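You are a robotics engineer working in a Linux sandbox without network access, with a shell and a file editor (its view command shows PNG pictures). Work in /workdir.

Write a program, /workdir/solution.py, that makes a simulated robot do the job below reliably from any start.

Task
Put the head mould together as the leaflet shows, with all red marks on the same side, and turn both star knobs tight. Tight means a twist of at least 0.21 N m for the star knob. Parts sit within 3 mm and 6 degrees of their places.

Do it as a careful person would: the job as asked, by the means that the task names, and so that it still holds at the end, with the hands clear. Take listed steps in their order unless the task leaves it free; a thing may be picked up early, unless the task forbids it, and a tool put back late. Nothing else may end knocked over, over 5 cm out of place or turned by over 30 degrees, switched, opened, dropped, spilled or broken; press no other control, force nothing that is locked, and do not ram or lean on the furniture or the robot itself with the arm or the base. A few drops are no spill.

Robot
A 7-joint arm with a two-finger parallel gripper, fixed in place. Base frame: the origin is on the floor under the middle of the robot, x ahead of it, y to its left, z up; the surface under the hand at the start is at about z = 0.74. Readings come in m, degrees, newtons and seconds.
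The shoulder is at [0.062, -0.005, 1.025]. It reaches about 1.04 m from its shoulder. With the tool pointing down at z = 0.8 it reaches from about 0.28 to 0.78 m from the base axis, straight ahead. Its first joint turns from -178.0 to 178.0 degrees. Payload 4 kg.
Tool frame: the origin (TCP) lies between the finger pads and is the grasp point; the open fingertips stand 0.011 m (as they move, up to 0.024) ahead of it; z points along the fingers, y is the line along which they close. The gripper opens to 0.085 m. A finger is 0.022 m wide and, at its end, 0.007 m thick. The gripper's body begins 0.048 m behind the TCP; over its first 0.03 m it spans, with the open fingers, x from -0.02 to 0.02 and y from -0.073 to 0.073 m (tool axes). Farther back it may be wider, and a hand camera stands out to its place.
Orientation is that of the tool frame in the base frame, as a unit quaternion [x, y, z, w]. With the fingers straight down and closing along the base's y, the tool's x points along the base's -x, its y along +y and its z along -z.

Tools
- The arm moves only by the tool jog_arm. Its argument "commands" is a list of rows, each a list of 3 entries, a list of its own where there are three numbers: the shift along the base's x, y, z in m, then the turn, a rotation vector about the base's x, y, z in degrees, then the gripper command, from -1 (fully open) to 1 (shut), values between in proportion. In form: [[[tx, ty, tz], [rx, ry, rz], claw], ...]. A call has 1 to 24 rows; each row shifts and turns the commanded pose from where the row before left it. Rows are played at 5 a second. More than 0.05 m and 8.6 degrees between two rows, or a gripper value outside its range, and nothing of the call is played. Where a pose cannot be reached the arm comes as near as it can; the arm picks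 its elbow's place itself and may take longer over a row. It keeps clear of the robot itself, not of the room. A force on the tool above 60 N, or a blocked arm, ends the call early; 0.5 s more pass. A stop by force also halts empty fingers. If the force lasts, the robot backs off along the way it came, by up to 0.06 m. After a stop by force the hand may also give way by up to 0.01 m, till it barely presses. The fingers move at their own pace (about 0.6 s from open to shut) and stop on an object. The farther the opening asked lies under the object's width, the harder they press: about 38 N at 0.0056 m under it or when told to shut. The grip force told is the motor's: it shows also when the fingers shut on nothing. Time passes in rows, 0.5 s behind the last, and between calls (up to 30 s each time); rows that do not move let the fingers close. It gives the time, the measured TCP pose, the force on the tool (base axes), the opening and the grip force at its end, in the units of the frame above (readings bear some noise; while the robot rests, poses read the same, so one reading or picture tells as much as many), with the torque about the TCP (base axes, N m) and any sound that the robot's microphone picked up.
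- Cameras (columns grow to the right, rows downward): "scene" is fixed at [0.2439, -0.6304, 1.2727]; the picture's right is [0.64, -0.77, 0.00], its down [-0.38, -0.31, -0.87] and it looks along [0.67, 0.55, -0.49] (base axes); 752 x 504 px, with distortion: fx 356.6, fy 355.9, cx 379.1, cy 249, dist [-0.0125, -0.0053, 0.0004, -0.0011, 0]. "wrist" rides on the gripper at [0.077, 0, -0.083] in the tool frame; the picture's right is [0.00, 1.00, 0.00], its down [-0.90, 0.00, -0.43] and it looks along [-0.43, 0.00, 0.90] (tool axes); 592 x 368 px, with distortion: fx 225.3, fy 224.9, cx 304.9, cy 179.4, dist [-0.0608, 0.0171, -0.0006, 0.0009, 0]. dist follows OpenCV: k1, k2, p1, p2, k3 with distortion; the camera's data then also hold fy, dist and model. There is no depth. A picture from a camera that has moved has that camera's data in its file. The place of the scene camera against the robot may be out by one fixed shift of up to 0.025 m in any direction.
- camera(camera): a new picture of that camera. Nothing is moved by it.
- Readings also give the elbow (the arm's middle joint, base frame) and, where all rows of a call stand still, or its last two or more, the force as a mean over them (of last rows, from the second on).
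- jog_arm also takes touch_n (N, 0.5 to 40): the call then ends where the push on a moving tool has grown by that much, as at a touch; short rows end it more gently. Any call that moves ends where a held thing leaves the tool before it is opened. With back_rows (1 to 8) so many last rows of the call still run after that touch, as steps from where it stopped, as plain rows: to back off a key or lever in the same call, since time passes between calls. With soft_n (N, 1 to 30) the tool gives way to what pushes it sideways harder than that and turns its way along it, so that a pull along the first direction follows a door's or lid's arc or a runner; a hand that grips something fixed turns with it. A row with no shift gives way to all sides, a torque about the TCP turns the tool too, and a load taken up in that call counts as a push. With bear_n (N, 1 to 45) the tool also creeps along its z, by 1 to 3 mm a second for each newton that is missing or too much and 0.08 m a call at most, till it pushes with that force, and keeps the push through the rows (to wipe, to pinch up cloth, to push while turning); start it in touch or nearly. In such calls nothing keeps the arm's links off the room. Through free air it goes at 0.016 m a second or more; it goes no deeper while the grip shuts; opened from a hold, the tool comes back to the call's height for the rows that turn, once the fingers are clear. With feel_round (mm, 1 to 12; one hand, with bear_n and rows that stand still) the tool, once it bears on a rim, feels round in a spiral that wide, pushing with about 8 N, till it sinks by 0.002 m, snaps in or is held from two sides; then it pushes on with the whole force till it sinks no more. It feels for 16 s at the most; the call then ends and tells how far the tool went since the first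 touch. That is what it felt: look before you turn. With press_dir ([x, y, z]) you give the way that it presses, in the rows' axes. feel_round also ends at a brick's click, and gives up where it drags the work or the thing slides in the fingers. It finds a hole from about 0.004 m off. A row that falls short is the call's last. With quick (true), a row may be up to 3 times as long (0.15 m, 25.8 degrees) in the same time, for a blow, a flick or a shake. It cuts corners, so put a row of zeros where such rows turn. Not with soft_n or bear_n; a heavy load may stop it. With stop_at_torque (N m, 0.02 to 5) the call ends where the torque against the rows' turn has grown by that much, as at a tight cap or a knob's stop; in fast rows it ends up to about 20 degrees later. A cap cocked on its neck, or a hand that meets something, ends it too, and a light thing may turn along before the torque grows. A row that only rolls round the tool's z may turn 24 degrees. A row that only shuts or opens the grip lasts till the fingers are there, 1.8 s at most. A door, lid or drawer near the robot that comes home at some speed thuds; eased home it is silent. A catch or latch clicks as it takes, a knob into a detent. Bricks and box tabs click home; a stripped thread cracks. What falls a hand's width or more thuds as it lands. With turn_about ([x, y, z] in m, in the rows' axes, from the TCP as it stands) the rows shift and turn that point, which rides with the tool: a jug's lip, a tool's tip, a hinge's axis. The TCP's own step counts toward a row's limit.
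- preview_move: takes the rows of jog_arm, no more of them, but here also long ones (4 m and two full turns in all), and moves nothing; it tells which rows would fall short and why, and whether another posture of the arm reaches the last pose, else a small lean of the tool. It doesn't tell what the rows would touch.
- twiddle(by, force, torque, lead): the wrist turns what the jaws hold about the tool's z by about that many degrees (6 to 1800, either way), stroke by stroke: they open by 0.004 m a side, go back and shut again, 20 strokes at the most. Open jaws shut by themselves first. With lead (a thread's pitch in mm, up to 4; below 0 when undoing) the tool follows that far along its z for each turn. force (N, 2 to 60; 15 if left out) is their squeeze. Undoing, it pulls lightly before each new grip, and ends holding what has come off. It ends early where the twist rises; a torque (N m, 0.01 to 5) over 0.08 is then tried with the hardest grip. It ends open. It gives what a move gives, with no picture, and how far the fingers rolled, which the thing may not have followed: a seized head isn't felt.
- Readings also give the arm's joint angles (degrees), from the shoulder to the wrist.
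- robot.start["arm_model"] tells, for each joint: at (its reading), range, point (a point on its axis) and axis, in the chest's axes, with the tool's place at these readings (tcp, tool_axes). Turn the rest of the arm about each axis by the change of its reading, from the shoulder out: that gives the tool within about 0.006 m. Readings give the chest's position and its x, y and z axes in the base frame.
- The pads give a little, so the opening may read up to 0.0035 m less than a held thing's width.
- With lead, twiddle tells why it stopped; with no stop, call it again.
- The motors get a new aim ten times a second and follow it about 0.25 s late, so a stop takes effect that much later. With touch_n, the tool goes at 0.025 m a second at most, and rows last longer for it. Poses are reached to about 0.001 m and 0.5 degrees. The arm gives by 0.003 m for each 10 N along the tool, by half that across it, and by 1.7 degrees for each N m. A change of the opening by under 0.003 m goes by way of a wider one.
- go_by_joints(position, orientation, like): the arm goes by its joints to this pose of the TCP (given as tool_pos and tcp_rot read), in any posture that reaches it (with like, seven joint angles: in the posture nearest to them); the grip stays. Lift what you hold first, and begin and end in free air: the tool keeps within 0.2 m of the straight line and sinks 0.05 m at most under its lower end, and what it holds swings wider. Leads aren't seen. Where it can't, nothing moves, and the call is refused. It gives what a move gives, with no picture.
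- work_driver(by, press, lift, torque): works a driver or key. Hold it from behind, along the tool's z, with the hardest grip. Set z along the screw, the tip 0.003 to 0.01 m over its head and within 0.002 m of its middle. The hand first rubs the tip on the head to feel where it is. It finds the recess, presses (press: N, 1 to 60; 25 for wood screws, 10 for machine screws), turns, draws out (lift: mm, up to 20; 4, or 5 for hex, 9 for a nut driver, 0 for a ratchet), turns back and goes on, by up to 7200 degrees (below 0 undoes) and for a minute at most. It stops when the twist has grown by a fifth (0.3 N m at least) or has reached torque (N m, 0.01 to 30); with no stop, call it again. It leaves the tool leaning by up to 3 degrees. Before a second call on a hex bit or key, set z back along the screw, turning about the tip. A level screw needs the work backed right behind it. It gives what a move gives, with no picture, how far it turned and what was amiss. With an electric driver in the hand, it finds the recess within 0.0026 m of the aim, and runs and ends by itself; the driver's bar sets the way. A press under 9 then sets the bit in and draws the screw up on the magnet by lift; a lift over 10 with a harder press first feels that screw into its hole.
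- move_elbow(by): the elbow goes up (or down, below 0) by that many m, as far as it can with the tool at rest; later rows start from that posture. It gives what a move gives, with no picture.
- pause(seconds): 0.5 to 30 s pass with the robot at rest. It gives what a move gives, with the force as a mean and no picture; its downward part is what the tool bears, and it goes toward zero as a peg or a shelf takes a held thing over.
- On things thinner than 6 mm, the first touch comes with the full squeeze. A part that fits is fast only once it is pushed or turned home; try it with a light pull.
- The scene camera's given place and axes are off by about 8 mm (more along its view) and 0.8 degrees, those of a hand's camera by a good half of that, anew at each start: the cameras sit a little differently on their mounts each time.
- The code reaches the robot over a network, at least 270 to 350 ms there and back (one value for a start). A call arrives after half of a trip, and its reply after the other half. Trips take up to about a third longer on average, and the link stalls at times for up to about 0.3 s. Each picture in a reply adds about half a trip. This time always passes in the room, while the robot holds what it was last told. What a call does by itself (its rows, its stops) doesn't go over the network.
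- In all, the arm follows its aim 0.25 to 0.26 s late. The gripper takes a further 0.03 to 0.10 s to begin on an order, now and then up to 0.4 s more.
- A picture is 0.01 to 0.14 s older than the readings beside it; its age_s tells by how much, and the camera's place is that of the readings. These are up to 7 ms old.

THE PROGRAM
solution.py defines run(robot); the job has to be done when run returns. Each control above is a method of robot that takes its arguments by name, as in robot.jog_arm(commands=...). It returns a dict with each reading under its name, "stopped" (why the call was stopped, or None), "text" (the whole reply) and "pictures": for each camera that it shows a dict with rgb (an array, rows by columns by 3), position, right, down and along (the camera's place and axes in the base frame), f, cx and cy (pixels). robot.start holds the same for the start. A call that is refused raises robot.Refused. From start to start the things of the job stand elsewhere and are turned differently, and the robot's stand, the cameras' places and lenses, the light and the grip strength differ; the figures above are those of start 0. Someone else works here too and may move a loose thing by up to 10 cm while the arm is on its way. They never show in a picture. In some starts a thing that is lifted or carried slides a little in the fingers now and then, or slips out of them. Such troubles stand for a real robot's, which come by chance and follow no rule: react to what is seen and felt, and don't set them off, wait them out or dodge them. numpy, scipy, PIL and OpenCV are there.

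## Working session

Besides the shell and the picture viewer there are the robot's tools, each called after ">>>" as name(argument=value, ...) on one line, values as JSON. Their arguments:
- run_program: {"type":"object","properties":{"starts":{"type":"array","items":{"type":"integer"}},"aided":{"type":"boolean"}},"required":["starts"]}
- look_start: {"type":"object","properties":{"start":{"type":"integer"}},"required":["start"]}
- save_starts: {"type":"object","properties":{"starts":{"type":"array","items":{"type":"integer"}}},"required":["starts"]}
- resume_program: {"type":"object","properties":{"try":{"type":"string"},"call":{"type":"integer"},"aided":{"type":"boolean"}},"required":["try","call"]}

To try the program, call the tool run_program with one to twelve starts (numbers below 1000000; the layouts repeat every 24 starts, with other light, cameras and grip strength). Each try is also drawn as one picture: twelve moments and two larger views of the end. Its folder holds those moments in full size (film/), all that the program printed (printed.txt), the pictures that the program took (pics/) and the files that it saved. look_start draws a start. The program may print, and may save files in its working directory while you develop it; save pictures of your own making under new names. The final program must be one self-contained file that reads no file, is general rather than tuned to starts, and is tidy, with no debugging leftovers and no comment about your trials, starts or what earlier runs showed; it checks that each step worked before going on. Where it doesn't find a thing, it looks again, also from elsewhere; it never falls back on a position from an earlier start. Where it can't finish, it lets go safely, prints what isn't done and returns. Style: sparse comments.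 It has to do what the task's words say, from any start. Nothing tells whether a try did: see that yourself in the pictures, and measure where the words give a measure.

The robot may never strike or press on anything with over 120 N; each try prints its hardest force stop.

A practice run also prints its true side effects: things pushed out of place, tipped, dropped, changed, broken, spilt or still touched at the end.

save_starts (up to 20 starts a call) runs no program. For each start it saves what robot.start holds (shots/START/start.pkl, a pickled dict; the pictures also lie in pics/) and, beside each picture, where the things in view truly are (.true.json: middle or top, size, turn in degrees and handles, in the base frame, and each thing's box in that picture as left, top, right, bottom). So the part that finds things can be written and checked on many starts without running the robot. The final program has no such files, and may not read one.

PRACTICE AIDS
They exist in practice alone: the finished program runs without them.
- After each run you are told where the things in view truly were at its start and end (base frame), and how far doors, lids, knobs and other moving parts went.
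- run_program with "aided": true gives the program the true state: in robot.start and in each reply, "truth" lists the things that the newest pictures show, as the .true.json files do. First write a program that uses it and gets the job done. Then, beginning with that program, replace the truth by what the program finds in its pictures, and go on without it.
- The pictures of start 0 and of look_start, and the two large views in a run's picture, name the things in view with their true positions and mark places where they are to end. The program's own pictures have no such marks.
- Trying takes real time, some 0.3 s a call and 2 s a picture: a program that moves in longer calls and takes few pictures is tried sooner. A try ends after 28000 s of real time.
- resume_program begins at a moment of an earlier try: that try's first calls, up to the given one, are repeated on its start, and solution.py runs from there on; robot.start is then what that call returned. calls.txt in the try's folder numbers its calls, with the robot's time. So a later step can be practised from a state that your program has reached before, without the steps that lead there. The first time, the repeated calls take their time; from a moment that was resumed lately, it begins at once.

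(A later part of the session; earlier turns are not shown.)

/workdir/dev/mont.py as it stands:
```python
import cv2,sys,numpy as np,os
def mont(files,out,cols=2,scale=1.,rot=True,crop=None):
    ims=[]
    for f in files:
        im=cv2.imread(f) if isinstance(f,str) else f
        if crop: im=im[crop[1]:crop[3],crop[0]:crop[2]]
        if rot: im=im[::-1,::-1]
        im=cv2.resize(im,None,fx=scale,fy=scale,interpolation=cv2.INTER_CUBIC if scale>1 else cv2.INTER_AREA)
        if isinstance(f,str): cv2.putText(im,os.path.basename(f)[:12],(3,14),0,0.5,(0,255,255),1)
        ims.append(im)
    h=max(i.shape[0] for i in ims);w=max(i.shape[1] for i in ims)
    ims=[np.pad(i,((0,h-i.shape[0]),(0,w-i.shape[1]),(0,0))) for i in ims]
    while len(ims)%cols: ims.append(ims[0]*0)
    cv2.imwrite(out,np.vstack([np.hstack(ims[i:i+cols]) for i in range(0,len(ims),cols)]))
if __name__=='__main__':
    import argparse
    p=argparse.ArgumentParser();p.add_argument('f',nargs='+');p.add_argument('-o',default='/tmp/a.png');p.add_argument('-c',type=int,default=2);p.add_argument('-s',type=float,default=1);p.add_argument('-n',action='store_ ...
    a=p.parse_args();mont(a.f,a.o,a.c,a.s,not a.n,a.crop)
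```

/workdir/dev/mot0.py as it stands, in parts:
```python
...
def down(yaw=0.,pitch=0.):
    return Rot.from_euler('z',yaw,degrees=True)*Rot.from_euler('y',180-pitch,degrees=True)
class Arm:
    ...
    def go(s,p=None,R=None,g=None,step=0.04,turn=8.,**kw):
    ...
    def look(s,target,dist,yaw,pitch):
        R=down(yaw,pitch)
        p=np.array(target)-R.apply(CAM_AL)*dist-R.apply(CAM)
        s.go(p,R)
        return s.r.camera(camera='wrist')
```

View /tmp/a.png

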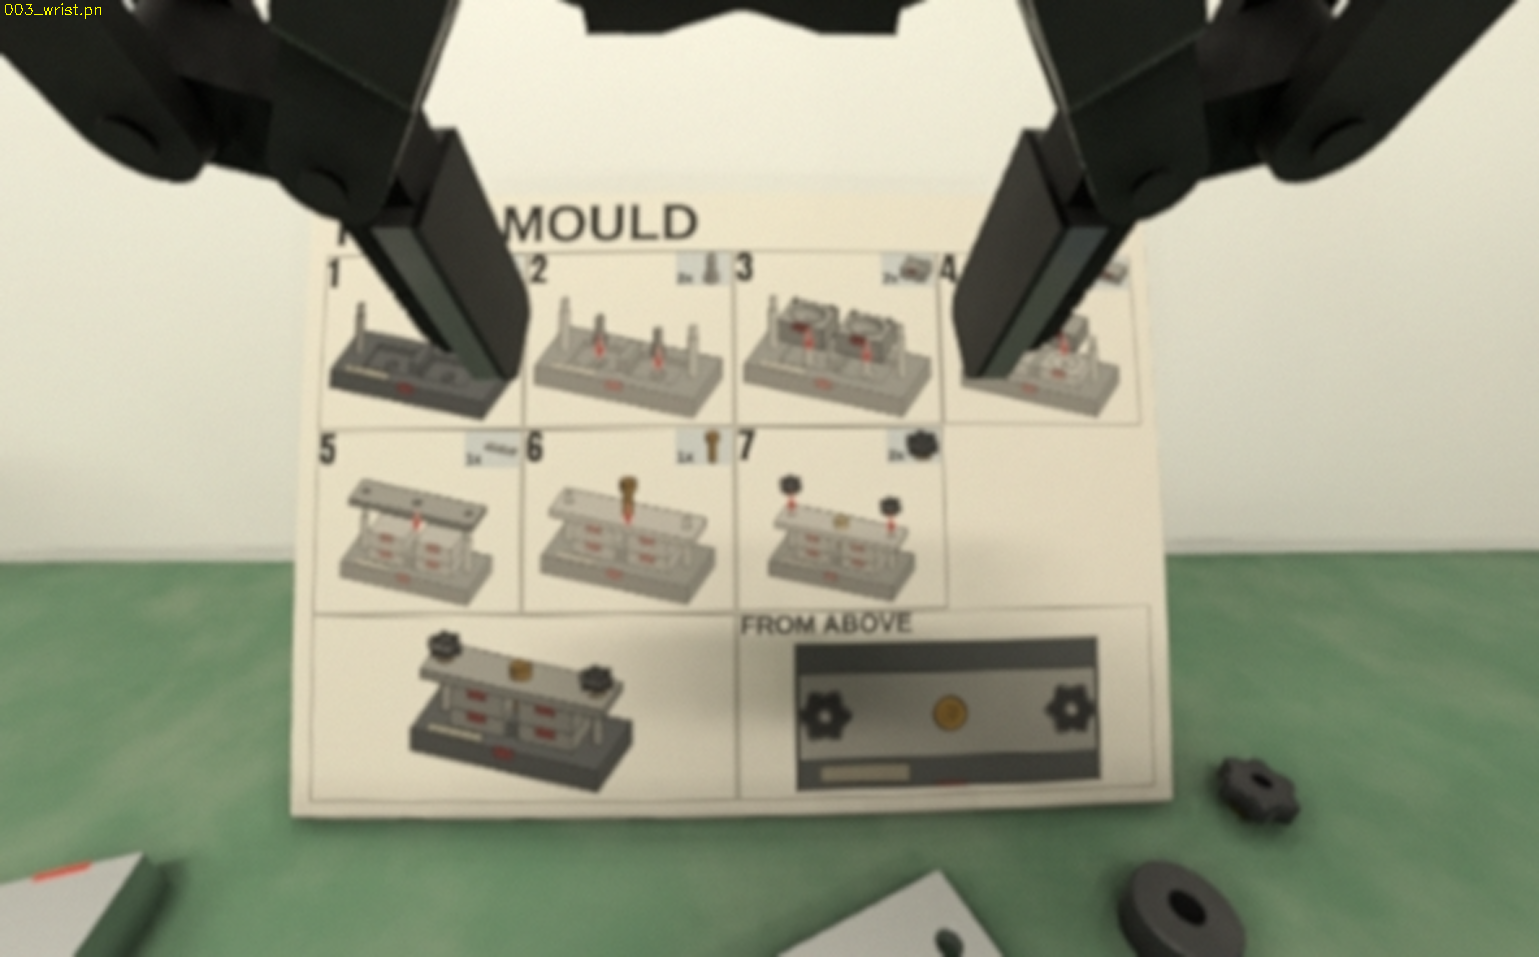

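View /tmp/b.png

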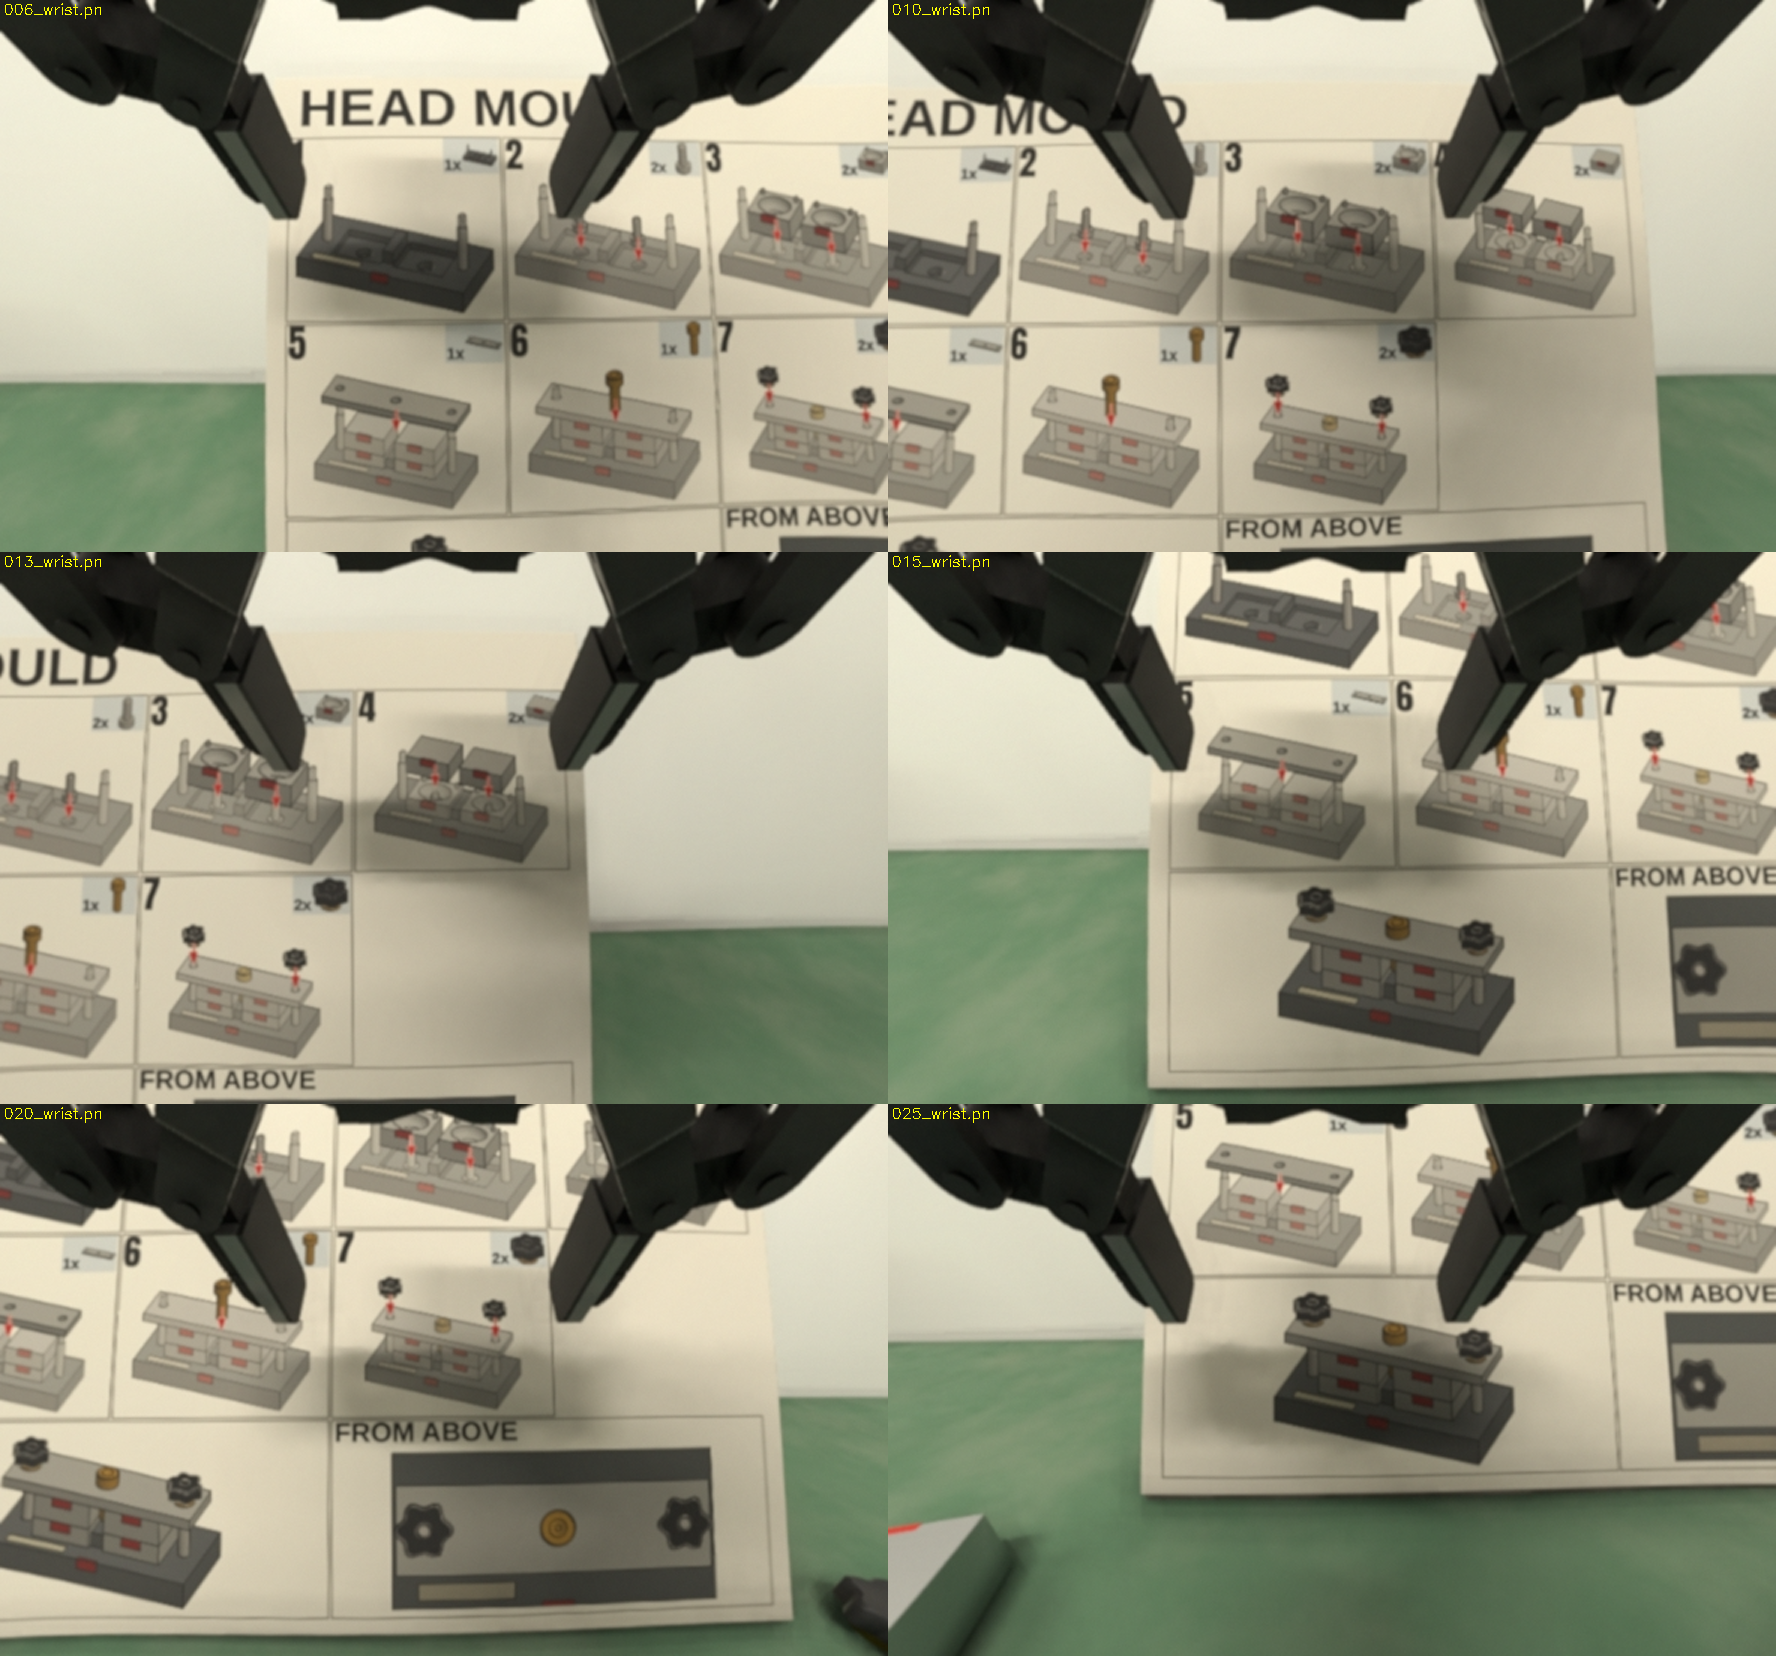

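```bash
cd /workdir; python3 dev/mont.py $(for s in 0 1 2 3 4 5 6 7 8 9 10 11; do echo shots/$s/pics/000_wrist.png; done) -c 3 -s 1; python3 dev/mont.py $(for s in 12 13 14 15 16 17 18 19 20 21 23 24; do echo shots/$s/pics/000_wrist.png; done) -c 3 -s 1 -o /tmp/b.png; for s in 0 1 2 3 4; do cat shots/$s/pics/000_wrist.json; echo; done
```

```text
{"position": [0.3128, 0.2447, 1.1615], "right": [0.0002, 1.0, 0.001], "down": [0.9029, -0.0006, 0.4298], "along": [0.4298, 0.0008, -0.9029], "f": 225.3, "cx": 304.9, "cy": 179.4, "fy": 224.9, "dist": [-0.0608, 0.0171, -0.0006, 0.0009, 0], "model": "radial", "age_s": 0.029}
{"position": [0.3496, 0.1716, 1.1194], "right": [-0.0004, 1.0, 0.0008], "down": [0.9028, 0.0, 0.43], "along": [0.43, 0.0009, -0.9028], "f": 225.3, "cx": 304.9, "cy": 179.4, "fy": 224.9, "dist": [-0.0608, 0.0171, -0.0006, 0.0009, 0], "model": "radial", "age_s": 0.043}
{"position": [0.418, -0.0695, 1.1395], "right": [0.0013, 1.0, 0.0003], "down": [0.902, -0.0014, 0.4317], "along": [0.4317, -0.0003, -0.902], "f": 225.3, "cx": 304.9, "cy": 179.4, "fy": 224.9, "dist": [-0.0608, 0.0171, -0.0006, 0.0009, 0], "model": "radial", "age_s": 0.015}
{"position": [0.2406, -0.3319, 1.0823], "right": [0.0005, 1.0, -0.0001], "down": [0.9024, -0.0004, 0.4308], "along": [0.4308, -0.0003, -0.9024], "f": 225.3, "cx": 304.9, "cy": 179.4, "fy": 224.9, "dist": [-0.0608, 0.0171, -0.0006, 0.0009, 0], "model": "radial", "age_s": 0.048}
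{"position": [0.3599, 0.1428, 1.1102], "right": [0.0009, 1.0, 0.0015], "down": [0.9025, -0.0014, 0.4306], "along": [0.4306, 0.0009, -0.9026], "f": 225.3, "cx": 304.9, "cy": 179.4, "fy": 224.9, "dist": [-0.0608, 0.0171, -0.0006, 0.0009, 0], "model": "radial", "age_s": 0.04}
```

View /tmp/a.png

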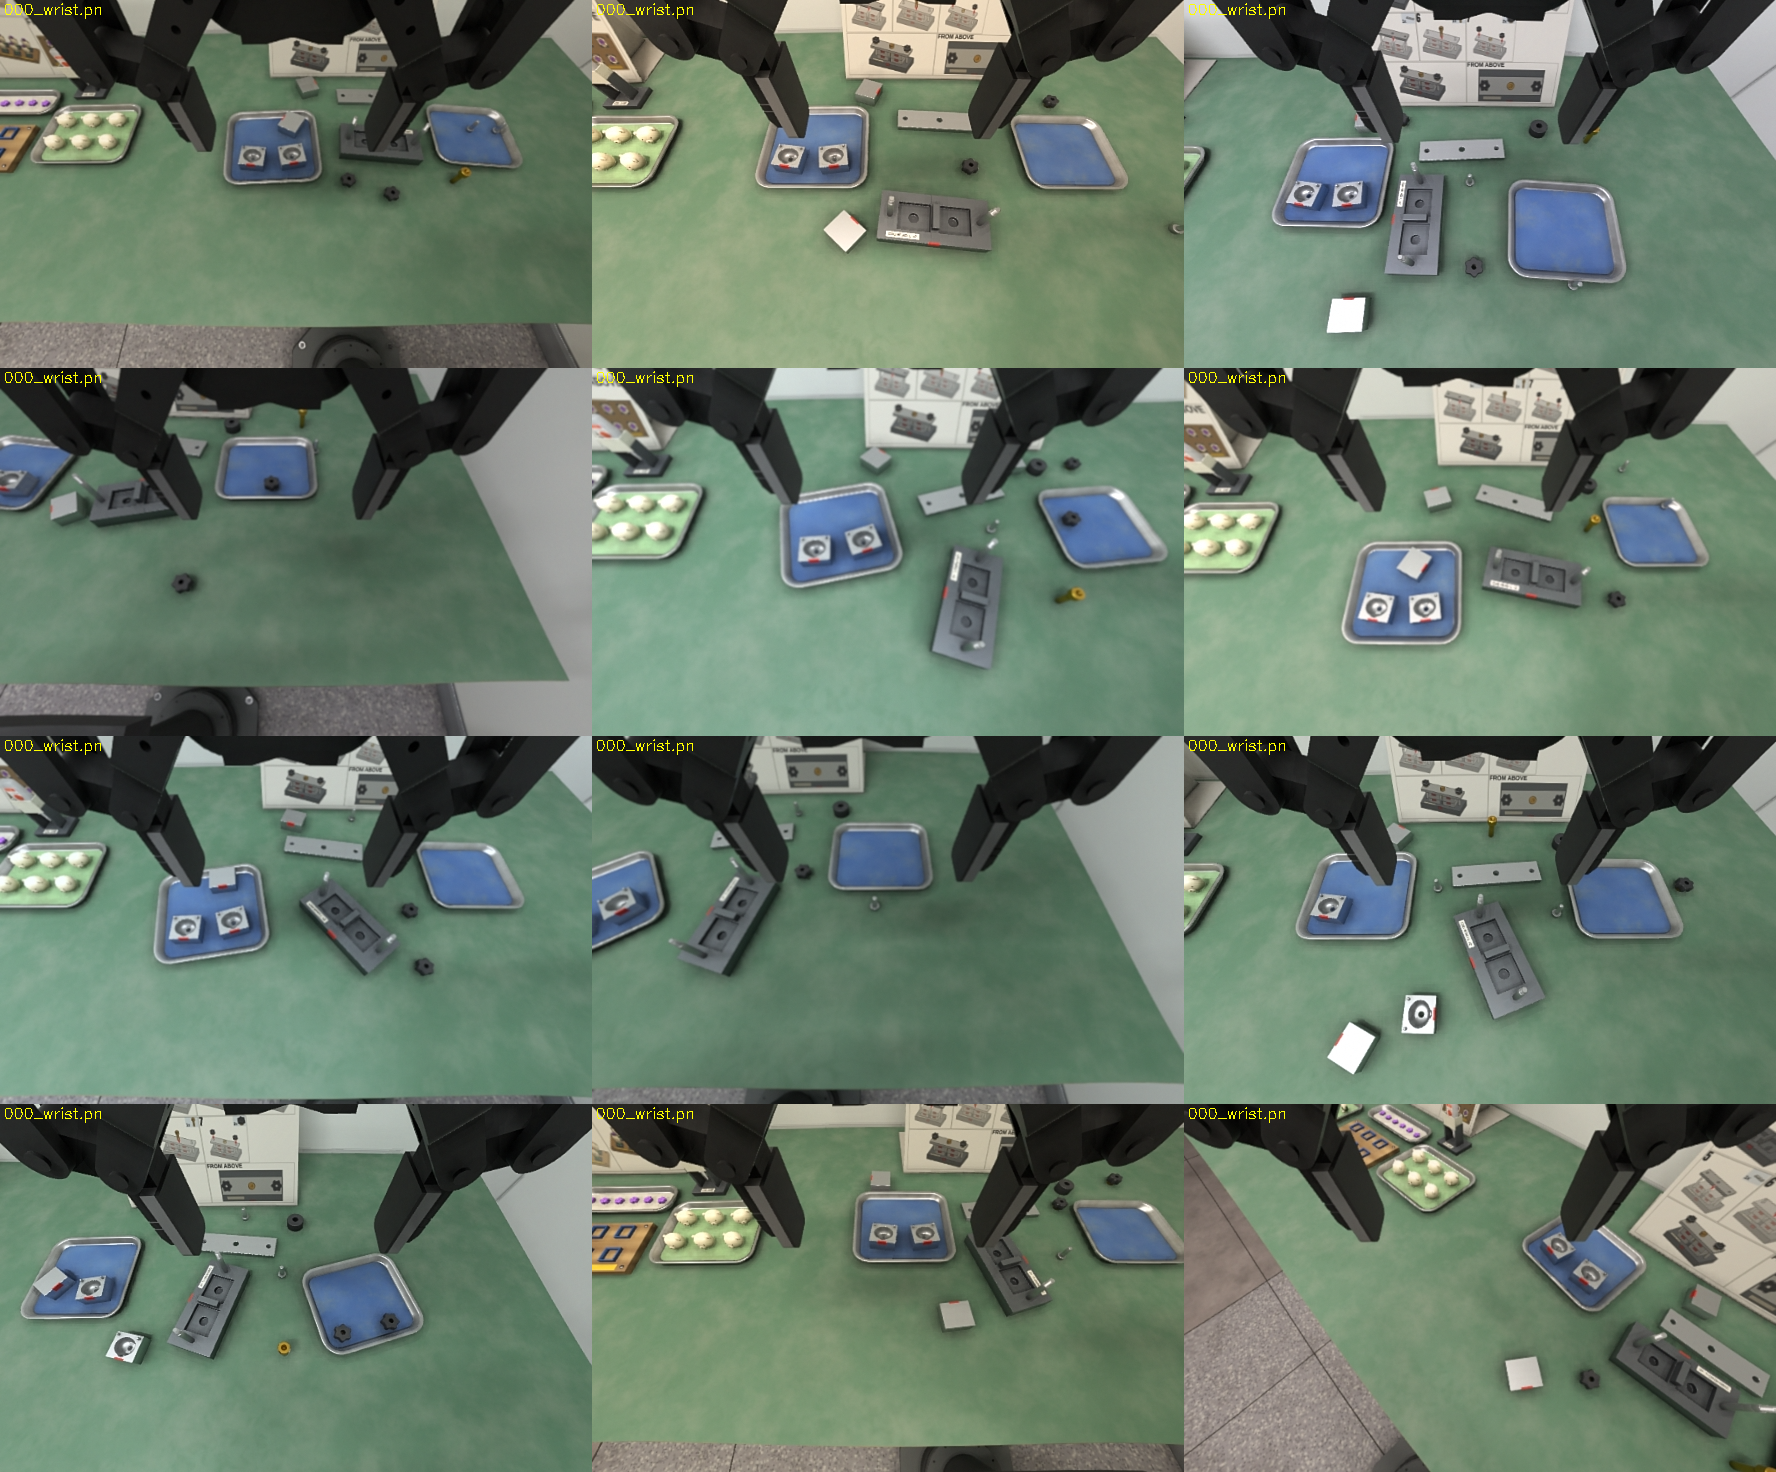

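```bash
cd /workdir; cat dev/mot0.py > solution.py; cat >> solution.py <<'E'
def run(robot):
    a=Arm(robot); log=[]
    def L(t,d,yaw,pitch):
        r=a.look(t,d,yaw,pitch); log.append((t,d,yaw,pitch,{k:v for k,v in a.last.items() if k!='pictures'},r['pictures']['wrist']))
        print(len(log)-1,t,d,yaw,pitch,np.round((a.last['tool_pos']-a.p)*1000,1),a.last['joint angles'],a.last["joints allow a turn about the tool's z of"] if "joints allow a turn about the tool's z of" in a.last else '')
    print(robot.start['joint angles'])
    sg=1 if robot.start['joint angles'][6]<0 else -1
    B=[0.49,0.05,0.765]
    L([0.6,0.05,0.74],0.4,0,-10)
    for y in (0,60,120,180,240): L(B,0.3,sg*y,-25 if y%120 else 5)
    for y in (240,180,90,0): L(B,0.18,sg*y,-25)
    for y in (21,111,201,291): L(B,0.18,y if sg>0 else y-360,15)
    a.go(a.p+[0,0,0.1]); a.go(None,down(180))
    for t in ([0.40,0.16,0.765],[0.35,0.26,0.76],[0.57,-0.07,0.76],[0.64,-0.34,0.75]):
        a.go([t[0],t[1],0.92],down(180))
        L(t,0.125,180,-25); L(t,0.135,180,0);
        if t[0]>0.5:
            a.go([t[0],t[1],0.92],down(sg*90)); a.go([t[0]-.05,t[1],0.92],down(0))
            L(t,0.135,0,35); L(t,0.135,0,48)
            a.go([t[0]-.05,t[1],0.92],down(0));a.go([t[0],t[1],0.92],down(sg*90))
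        else:
            a.go([t[0],t[1],0.92],down(-90))
            L(t,0.14,-90,30)
        a.go(a.p+[0,0,0.1])
    a.go([0.6,0,0.95],down(sg*90));a.go([0.6,0,0.95],down(0))
    L([0.66,0.04,0.75],0.18,0,-20)
    L([0.78,0.04,0.77],0.13,0,10);L([0.78,0.04,0.77],0.13,0,35)
    a.go([0.6,0,1.0],down())
    pickle.dump(log,open('log.pkl','wb'))
E
```

```text
(no output)
```

>>> run_program(starts=[8], aided=true)

```text
start 8: the program ran to its end; ended at 142 s after 85 calls; force stops 1, the hardest at 90 N; side effects: none; picture: runs/005_start8/film.png
truly, at the start (base frame, m): mould base middle [0.491, 0.048, 0.785], turned -159.0 degrees; core pin middle [0.631, 0.154, 0.756], turned 85.0 degrees; lower mould block middle [0.58, 0.347, 0.76], turned -98.0 degrees; upper mould block middle [0.354, 0.256, 0.752], turned 155.0 degrees; core pin middle [0.575, -0.07, 0.756], turned -75.0 degrees; lower mould block middle [0.399, 0.164, 0.756], turned -1.0 degrees; upper mould block middle [0.766, 0.254, 0.752], turned 56.0 degrees; clamp plate middle [0.665, 0.038, 0.745], turned -85.0 degrees; sprue bush middle [0.779, 0.043, 0.763], turned 180.0 degrees; star knob middle [0.797, -0.226, 0.75], turned -164.0 degrees; star knob middle [0.636, -0.342, 0.75], turned 94.0 degrees; block tray middle [0.62, 0.305, 0.748], turned -90.0 degrees; pin tray middle [0.61, -0.2, 0.748], turned -90.0 degrees
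truly, at the end (base frame, m): mould base middle [0.491, 0.048, 0.785], turned -159.0 degrees; core pin middle [0.631, 0.154, 0.756], turned 85.0 degrees; lower mould block middle [0.58, 0.347, 0.76], turned -98.0 degrees; upper mould block middle [0.354, 0.256, 0.752], turned 155.0 degrees; core pin middle [0.575, -0.07, 0.756], turned -75.0 degrees; lower mould block middle [0.399, 0.164, 0.756], turned -1.0 degrees; upper mould block middle [0.766, 0.254, 0.752], turned 56.0 degrees; clamp plate middle [0.665, 0.038, 0.745], turned -85.0 degrees; sprue bush middle [0.779, 0.043, 0.763], turned 180.0 degrees; star knob middle [0.797, -0.226, 0.75], turned -164.0 degrees; star knob middle [0.683, -0.418, 0.75], turned 92.0 degrees; drilled block middle [0.75, -0.11, 0.75], turned -90.0 degrees; pin tray middle [0.61, -0.199, 0.748], turned -90.0 degrees; leaflet middle [0.919, 0.05, 0.873], turned -90.0 degrees; block tray middle [0.62, 0.305, 0.748], turned -90.0 degrees
 [13.3, 24.4, 14.6, 124.7, 146.3, -20.5, 50.9] [260.0, -150.0]
11 [0.49, 0.05, 0.765] 0.18 -249 15 [ 2.1 -0.2 -0.3] [-3.5, 36.2, 3.0, 99.1, 161.0, -53.2, 129.4] [350.0, -50.0]
12 [0.49, 0.05, 0.765] 0.18 -159 15 [-1.6 -4.1 -0.2] [7.9, 42.5, 4.2, 85.8, 175.1, -66.9, 175.5] [360.0, 0.0]
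13 [0.49, 0.05, 0.765] 0.18 -69 15 [ 25.6 -16.4  -0.2] [7.8, 42.5, 4.2, 85.8, 175.1, -66.9, 175.5] [360.0, 0.0]
14 [0.4, 0.16, 0.765] 0.125 180 -25 [ 46.  -16.   85.1] [-16.5, 23.1, -44.2, 144.8, 140.1, 19.7, 90.9] [300.0, -90.0]
15 [0.4, 0.16, 0.765] 0.135 180 0 [ 46.8 -16.6  86.3] [22.7, 19.2, 14.6, 119.1, 150.7, -38.8, 79.8] [290.0, -120.0]
16 [0.4, 0.16, 0.765] 0.14 -90 30 [ 47.2 -15.7  86.8] [49.8, 43.8, 33.3, 83.1, 175.3, -81.1, 134.4] [360.0, -40.0]
17 [0.35, 0.26, 0.76] 0.125 180 -25 [ 47.4 -15.   84.7] [84.1, 23.2, 47.2, 144.7, 30.1, -14.8, 173.9] [360.0, -20.0]
18 [0.35, 0.26, 0.76] 0.135 180 0 [ 47.6 -16.9  85.6] [-15.0, 33.5, -63.2, 119.8, 39.5, 36.0, 175.2] [360.0, -30.0]
19 [0.35, 0.26, 0.76] 0.14 -90 30 [ 33.5 -16.9  14.1] [7.0, 88.6, -102.9, 96.0, 78.3, 116.9, 175.3] [360.0, 0.0]
20 [0.57, -0.07, 0.76] 0.125 180 -25 [ 35.6 -13.5 -21.2] [-66.0, 94.7, -83.2, 127.2, 133.7, 65.1, 122.9] [320.0, -120.0]
21 [0.57, -0.07, 0.76] 0.135 180 0 [ 31.  -16.7 -41.1] [-53.5, 80.1, -82.3, 102.7, 90.7, 68.0, 142.3] [320.0, -30.0]
stopped stopped in row 4: the force on the tool passed its limit at 90 N (the readings are from after the stop); the commanded pose is now the measured one
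22 [0.57, -0.07, 0.76] 0.135 0 35 [0. 0. 0.] [-62.3, 96.2, -93.9, 109.2, 106.4, 66.7, 171.9] [360.0, -10.0]
23 [0.57, -0.07, 0.76] 0.135 0 48 [-0.4 -0.4 -1.5] [-59.7, 106.3, -95.9, 138.4, 143.8, 92.3, 110.5] [300.0, -140.0]
24 [0.64, -0.34, 0.75] 0.125 180 -25 [1.  0.1 2. ] [-72.3, 77.2, -73.5, 84.2, 77.8, 50.6, -8.9] [260.0, -180.0]
25 [0.64, -0.34, 0.75] 0.135 180 0 [ 0.7 -0.8 -0.1] [-50.5, 76.4, -68.2, 49.2, 64.2, 83.6, 5.9] [190.0, -170.0]
26 [0.64, -0.34, 0.75] 0.135 0 35 [ 4.1 -0.4 -1. ] [-74.8, 95.2, -98.4, 89.5, 105.6, 64.5, 158.5] [360.0, -20.0]
27 [0.64, -0.34, 0.75] 0.135 0 48 [ 3.7 -0.5 -1. ] [-83.0, 102.7, -97.5, 99.4, 116.6, 53.3, 155.3] [350.0, -110.0]
28 [0.66, 0.04, 0.75] 0.18 0 -20 [  0.8  -0.2 -23.4] [2.2, 85.1, -76.3, 4.6, 74.6, 113.0, 167.4] [340.0, 0.0]
29 [0.78, 0.04, 0.77] 0.13 0 10 [  0.4   0.4 -23.8] [-13.0, 81.3, -76.9, 42.4, 80.5, 78.9, 145.5] [330.0, -30.0]
30 [0.78, 0.04, 0.77] 0.13 0 35 [  1.   -0.5 -22.5] [-27.3, 76.4, -70.2, 85.2, 109.8, 55.3, 104.6] [330.0, -70.0]
```

```bash
cd /workdir/runs/005_start8; head -12 printed.txt; python3 -c "
import pickle
l=pickle.load(open('log.pkl','rb'))
print(l[13][4]['text']); print(l[28][4]['text']);print(l[13][4].keys())
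import sys;sys.path.insert(0,'/workdir/dev')
from mont import mont
mont([l[i][5]['rgb'][...,::-1] for i in (6,7,8,9,10,11)],'/tmp/a.png',2,1.6)
"
```

```text
[-31.4, 25.5, -64.0, 91.9, 23.4, 77.3, 144.4]
0 [0.6, 0.05, 0.74] 0.4 0 -10 [-0.7  0.5  0.2] [-18.7, 43.9, -55.2, 61.2, 30.0, 98.7, 152.4] [360.0, -40.0]
1 [0.49, 0.05, 0.765] 0.3 0 5 [-0.5  0.6 -1.8] [-40.1, 23.2, -64.1, 112.8, 28.0, 55.1, 142.9] [350.0, -80.0]
2 [0.49, 0.05, 0.765] 0.3 -60 -25 [ 0.3 -0.2  0.4] [-35.5, 42.3, -46.7, 80.3, 6.9, 79.0, 112.6] [350.0, -110.0]
3 [0.49, 0.05, 0.765] 0.3 -120 5 [ 1.   0.1 -0.1] [2.0, 32.3, -21.8, 83.9, 15.7, 70.6, 32.8] [270.0, -180.0]
4 [0.49, 0.05, 0.765] 0.3 -180 -25 [0.4 0.6 0.2] [1.4, 5.1, -9.5, 126.0, 12.4, 24.9, -21.0] [160.0, -250.0]
5 [0.49, 0.05, 0.765] 0.3 -240 5 [ 1.5 -0.5  0.5] [-2.9, 28.1, 1.8, 88.2, -5.4, 66.6, -53.2] [170.0, -290.0]
6 [0.49, 0.05, 0.765] 0.18 -240 -25 [ 0.2 -1.2  1.4] [42.2, 32.8, 18.9, 114.8, 26.6, 35.2, -108.7] [150.0, -320.0]
7 [0.49, 0.05, 0.765] 0.18 -180 -25 [ 0.1  0.5 -0.3] [36.4, 24.9, 33.6, 138.1, 65.0, -11.0, -75.4] [240.0, -270.0]
8 [0.49, 0.05, 0.765] 0.18 -90 -25 [ 0.2 -0.5  0.5] [4.8, 38.5, 29.3, 105.8, 131.4, -60.8, -36.7] [150.0, -250.0]
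9 [0.49, 0.05, 0.765] 0.18 0 -25 [ 1.4 -0.2 -0.1] [17.1, 53.4, 25.6, 71.0, 160.8, -85.3, 9.5] [210.0, -170.0]
10 [0.49, 0.05, 0.765] 0.18 -339 15 [ 1.1 -0.5  0.1] [13.3, 24.4, 14.6, 124.7, 146.3, -20.5, 50.9] [260.0, -150.0]
t: 40.4
tool_pos: [0.5081, 0.0532, 0.8415]
tcp_rot: [0.991, -0.023, -0.131, -0.001]
contact_force: [1.2, 0.9, -0.1]
torque: [0.02, -0.03, 0.01]
finger_gap: 0.0851
finger_force: 0.0
joint angles: [7.8, 42.5, 4.2, 85.8, 175.1, -66.9, 175.5]
elbow: [0.3444, 0.0324, 1.337]
out of reach, approached as far as the arm can: row 1 (row 1: joint 5, 7 at its end (1 is at the shoulder); short by 0.002 m and 7.0 degrees)
joints allow a turn about the tool's z of: [360.0, 0.0]
chest position: [-0.0, -0.0001, 1.0248]
chest axes: [[1.0, 0.0, 0.0], [0.0, 1.0, 0.0], [0.0, 0.0, 1.0]]
t: 134.8
tool_pos: [0.6876, 0.0398, 0.8015]
tcp_rot: [0.047, 0.985, -0.016, -0.166]
contact_force: [-0.5, 0.4, -0.1]
torque: [0.0, -0.03, 0.0]
finger_gap: 0.0852
finger_force: 0.2
joint angles: [2.2, 85.1, -76.3, 4.6, 74.6, 113.0, 167.4]
elbow: [0.477, 0.0047, 1.0663]
joints allow a turn about the tool's z of: [340.0, 0.0]
chest position: [-0.0, -0.0001, 1.0248]
chest axes: [[1.0, 0.0, 0.0], [0.0, 1.0, 0.0], [0.0, 0.0, 1.0]]
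stops so far: 1, the hardest at 90 N
dict_keys(['stopped', 'text', 't', 'tool_pos', 'tcp_rot', 'contact_force', 'torque', 'finger_gap', 'finger_force', 'joint angles', 'elbow', 'out of reach, approached as far as the arm can', "joints allow a turn about the tool's z of", 'chest position', 'chest axes', 'truth'])
```

View /tmp/a.png

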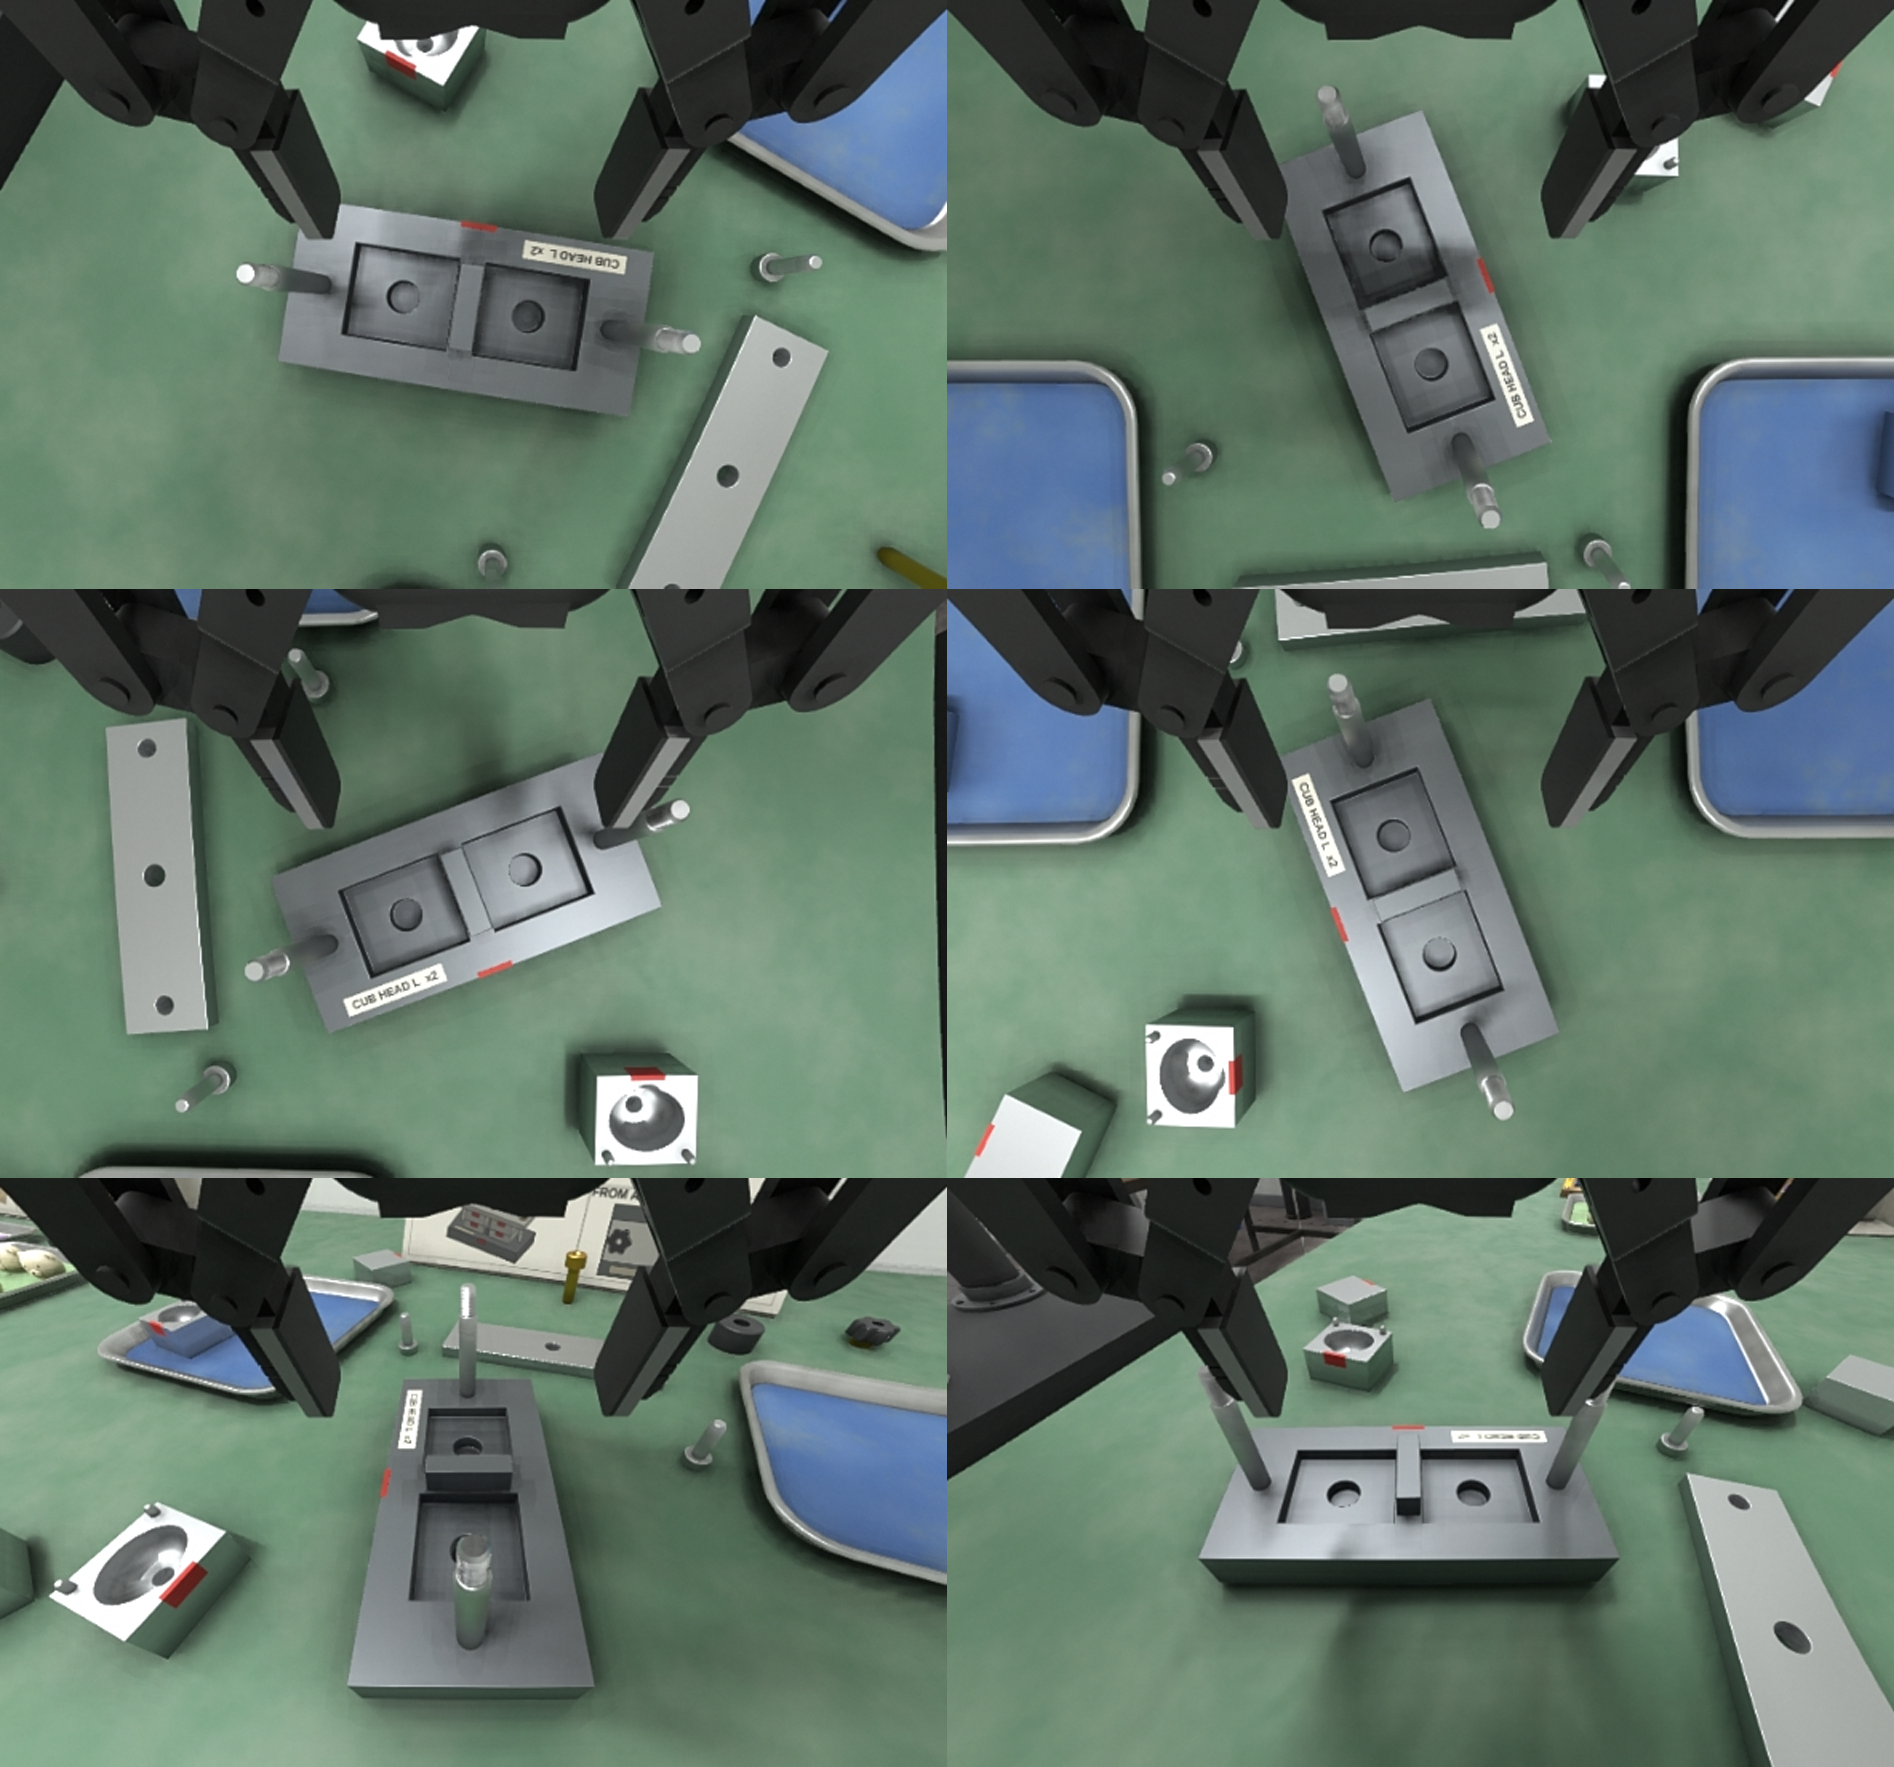

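```bash
cd /workdir/runs/005_start8; python3 -c "
import pickle
l=pickle.load(open('log.pkl','rb'))
import sys;sys.path.insert(0,'/workdir/dev')
from mont import mont
mont([l[i][5]['rgb'][...,::-1] for i in (23,24,25,26,27,29,30,19,20)],'/tmp/a.png',3,2.5,crop=(205,90,405,270))
"
```

```text
(no output)
```

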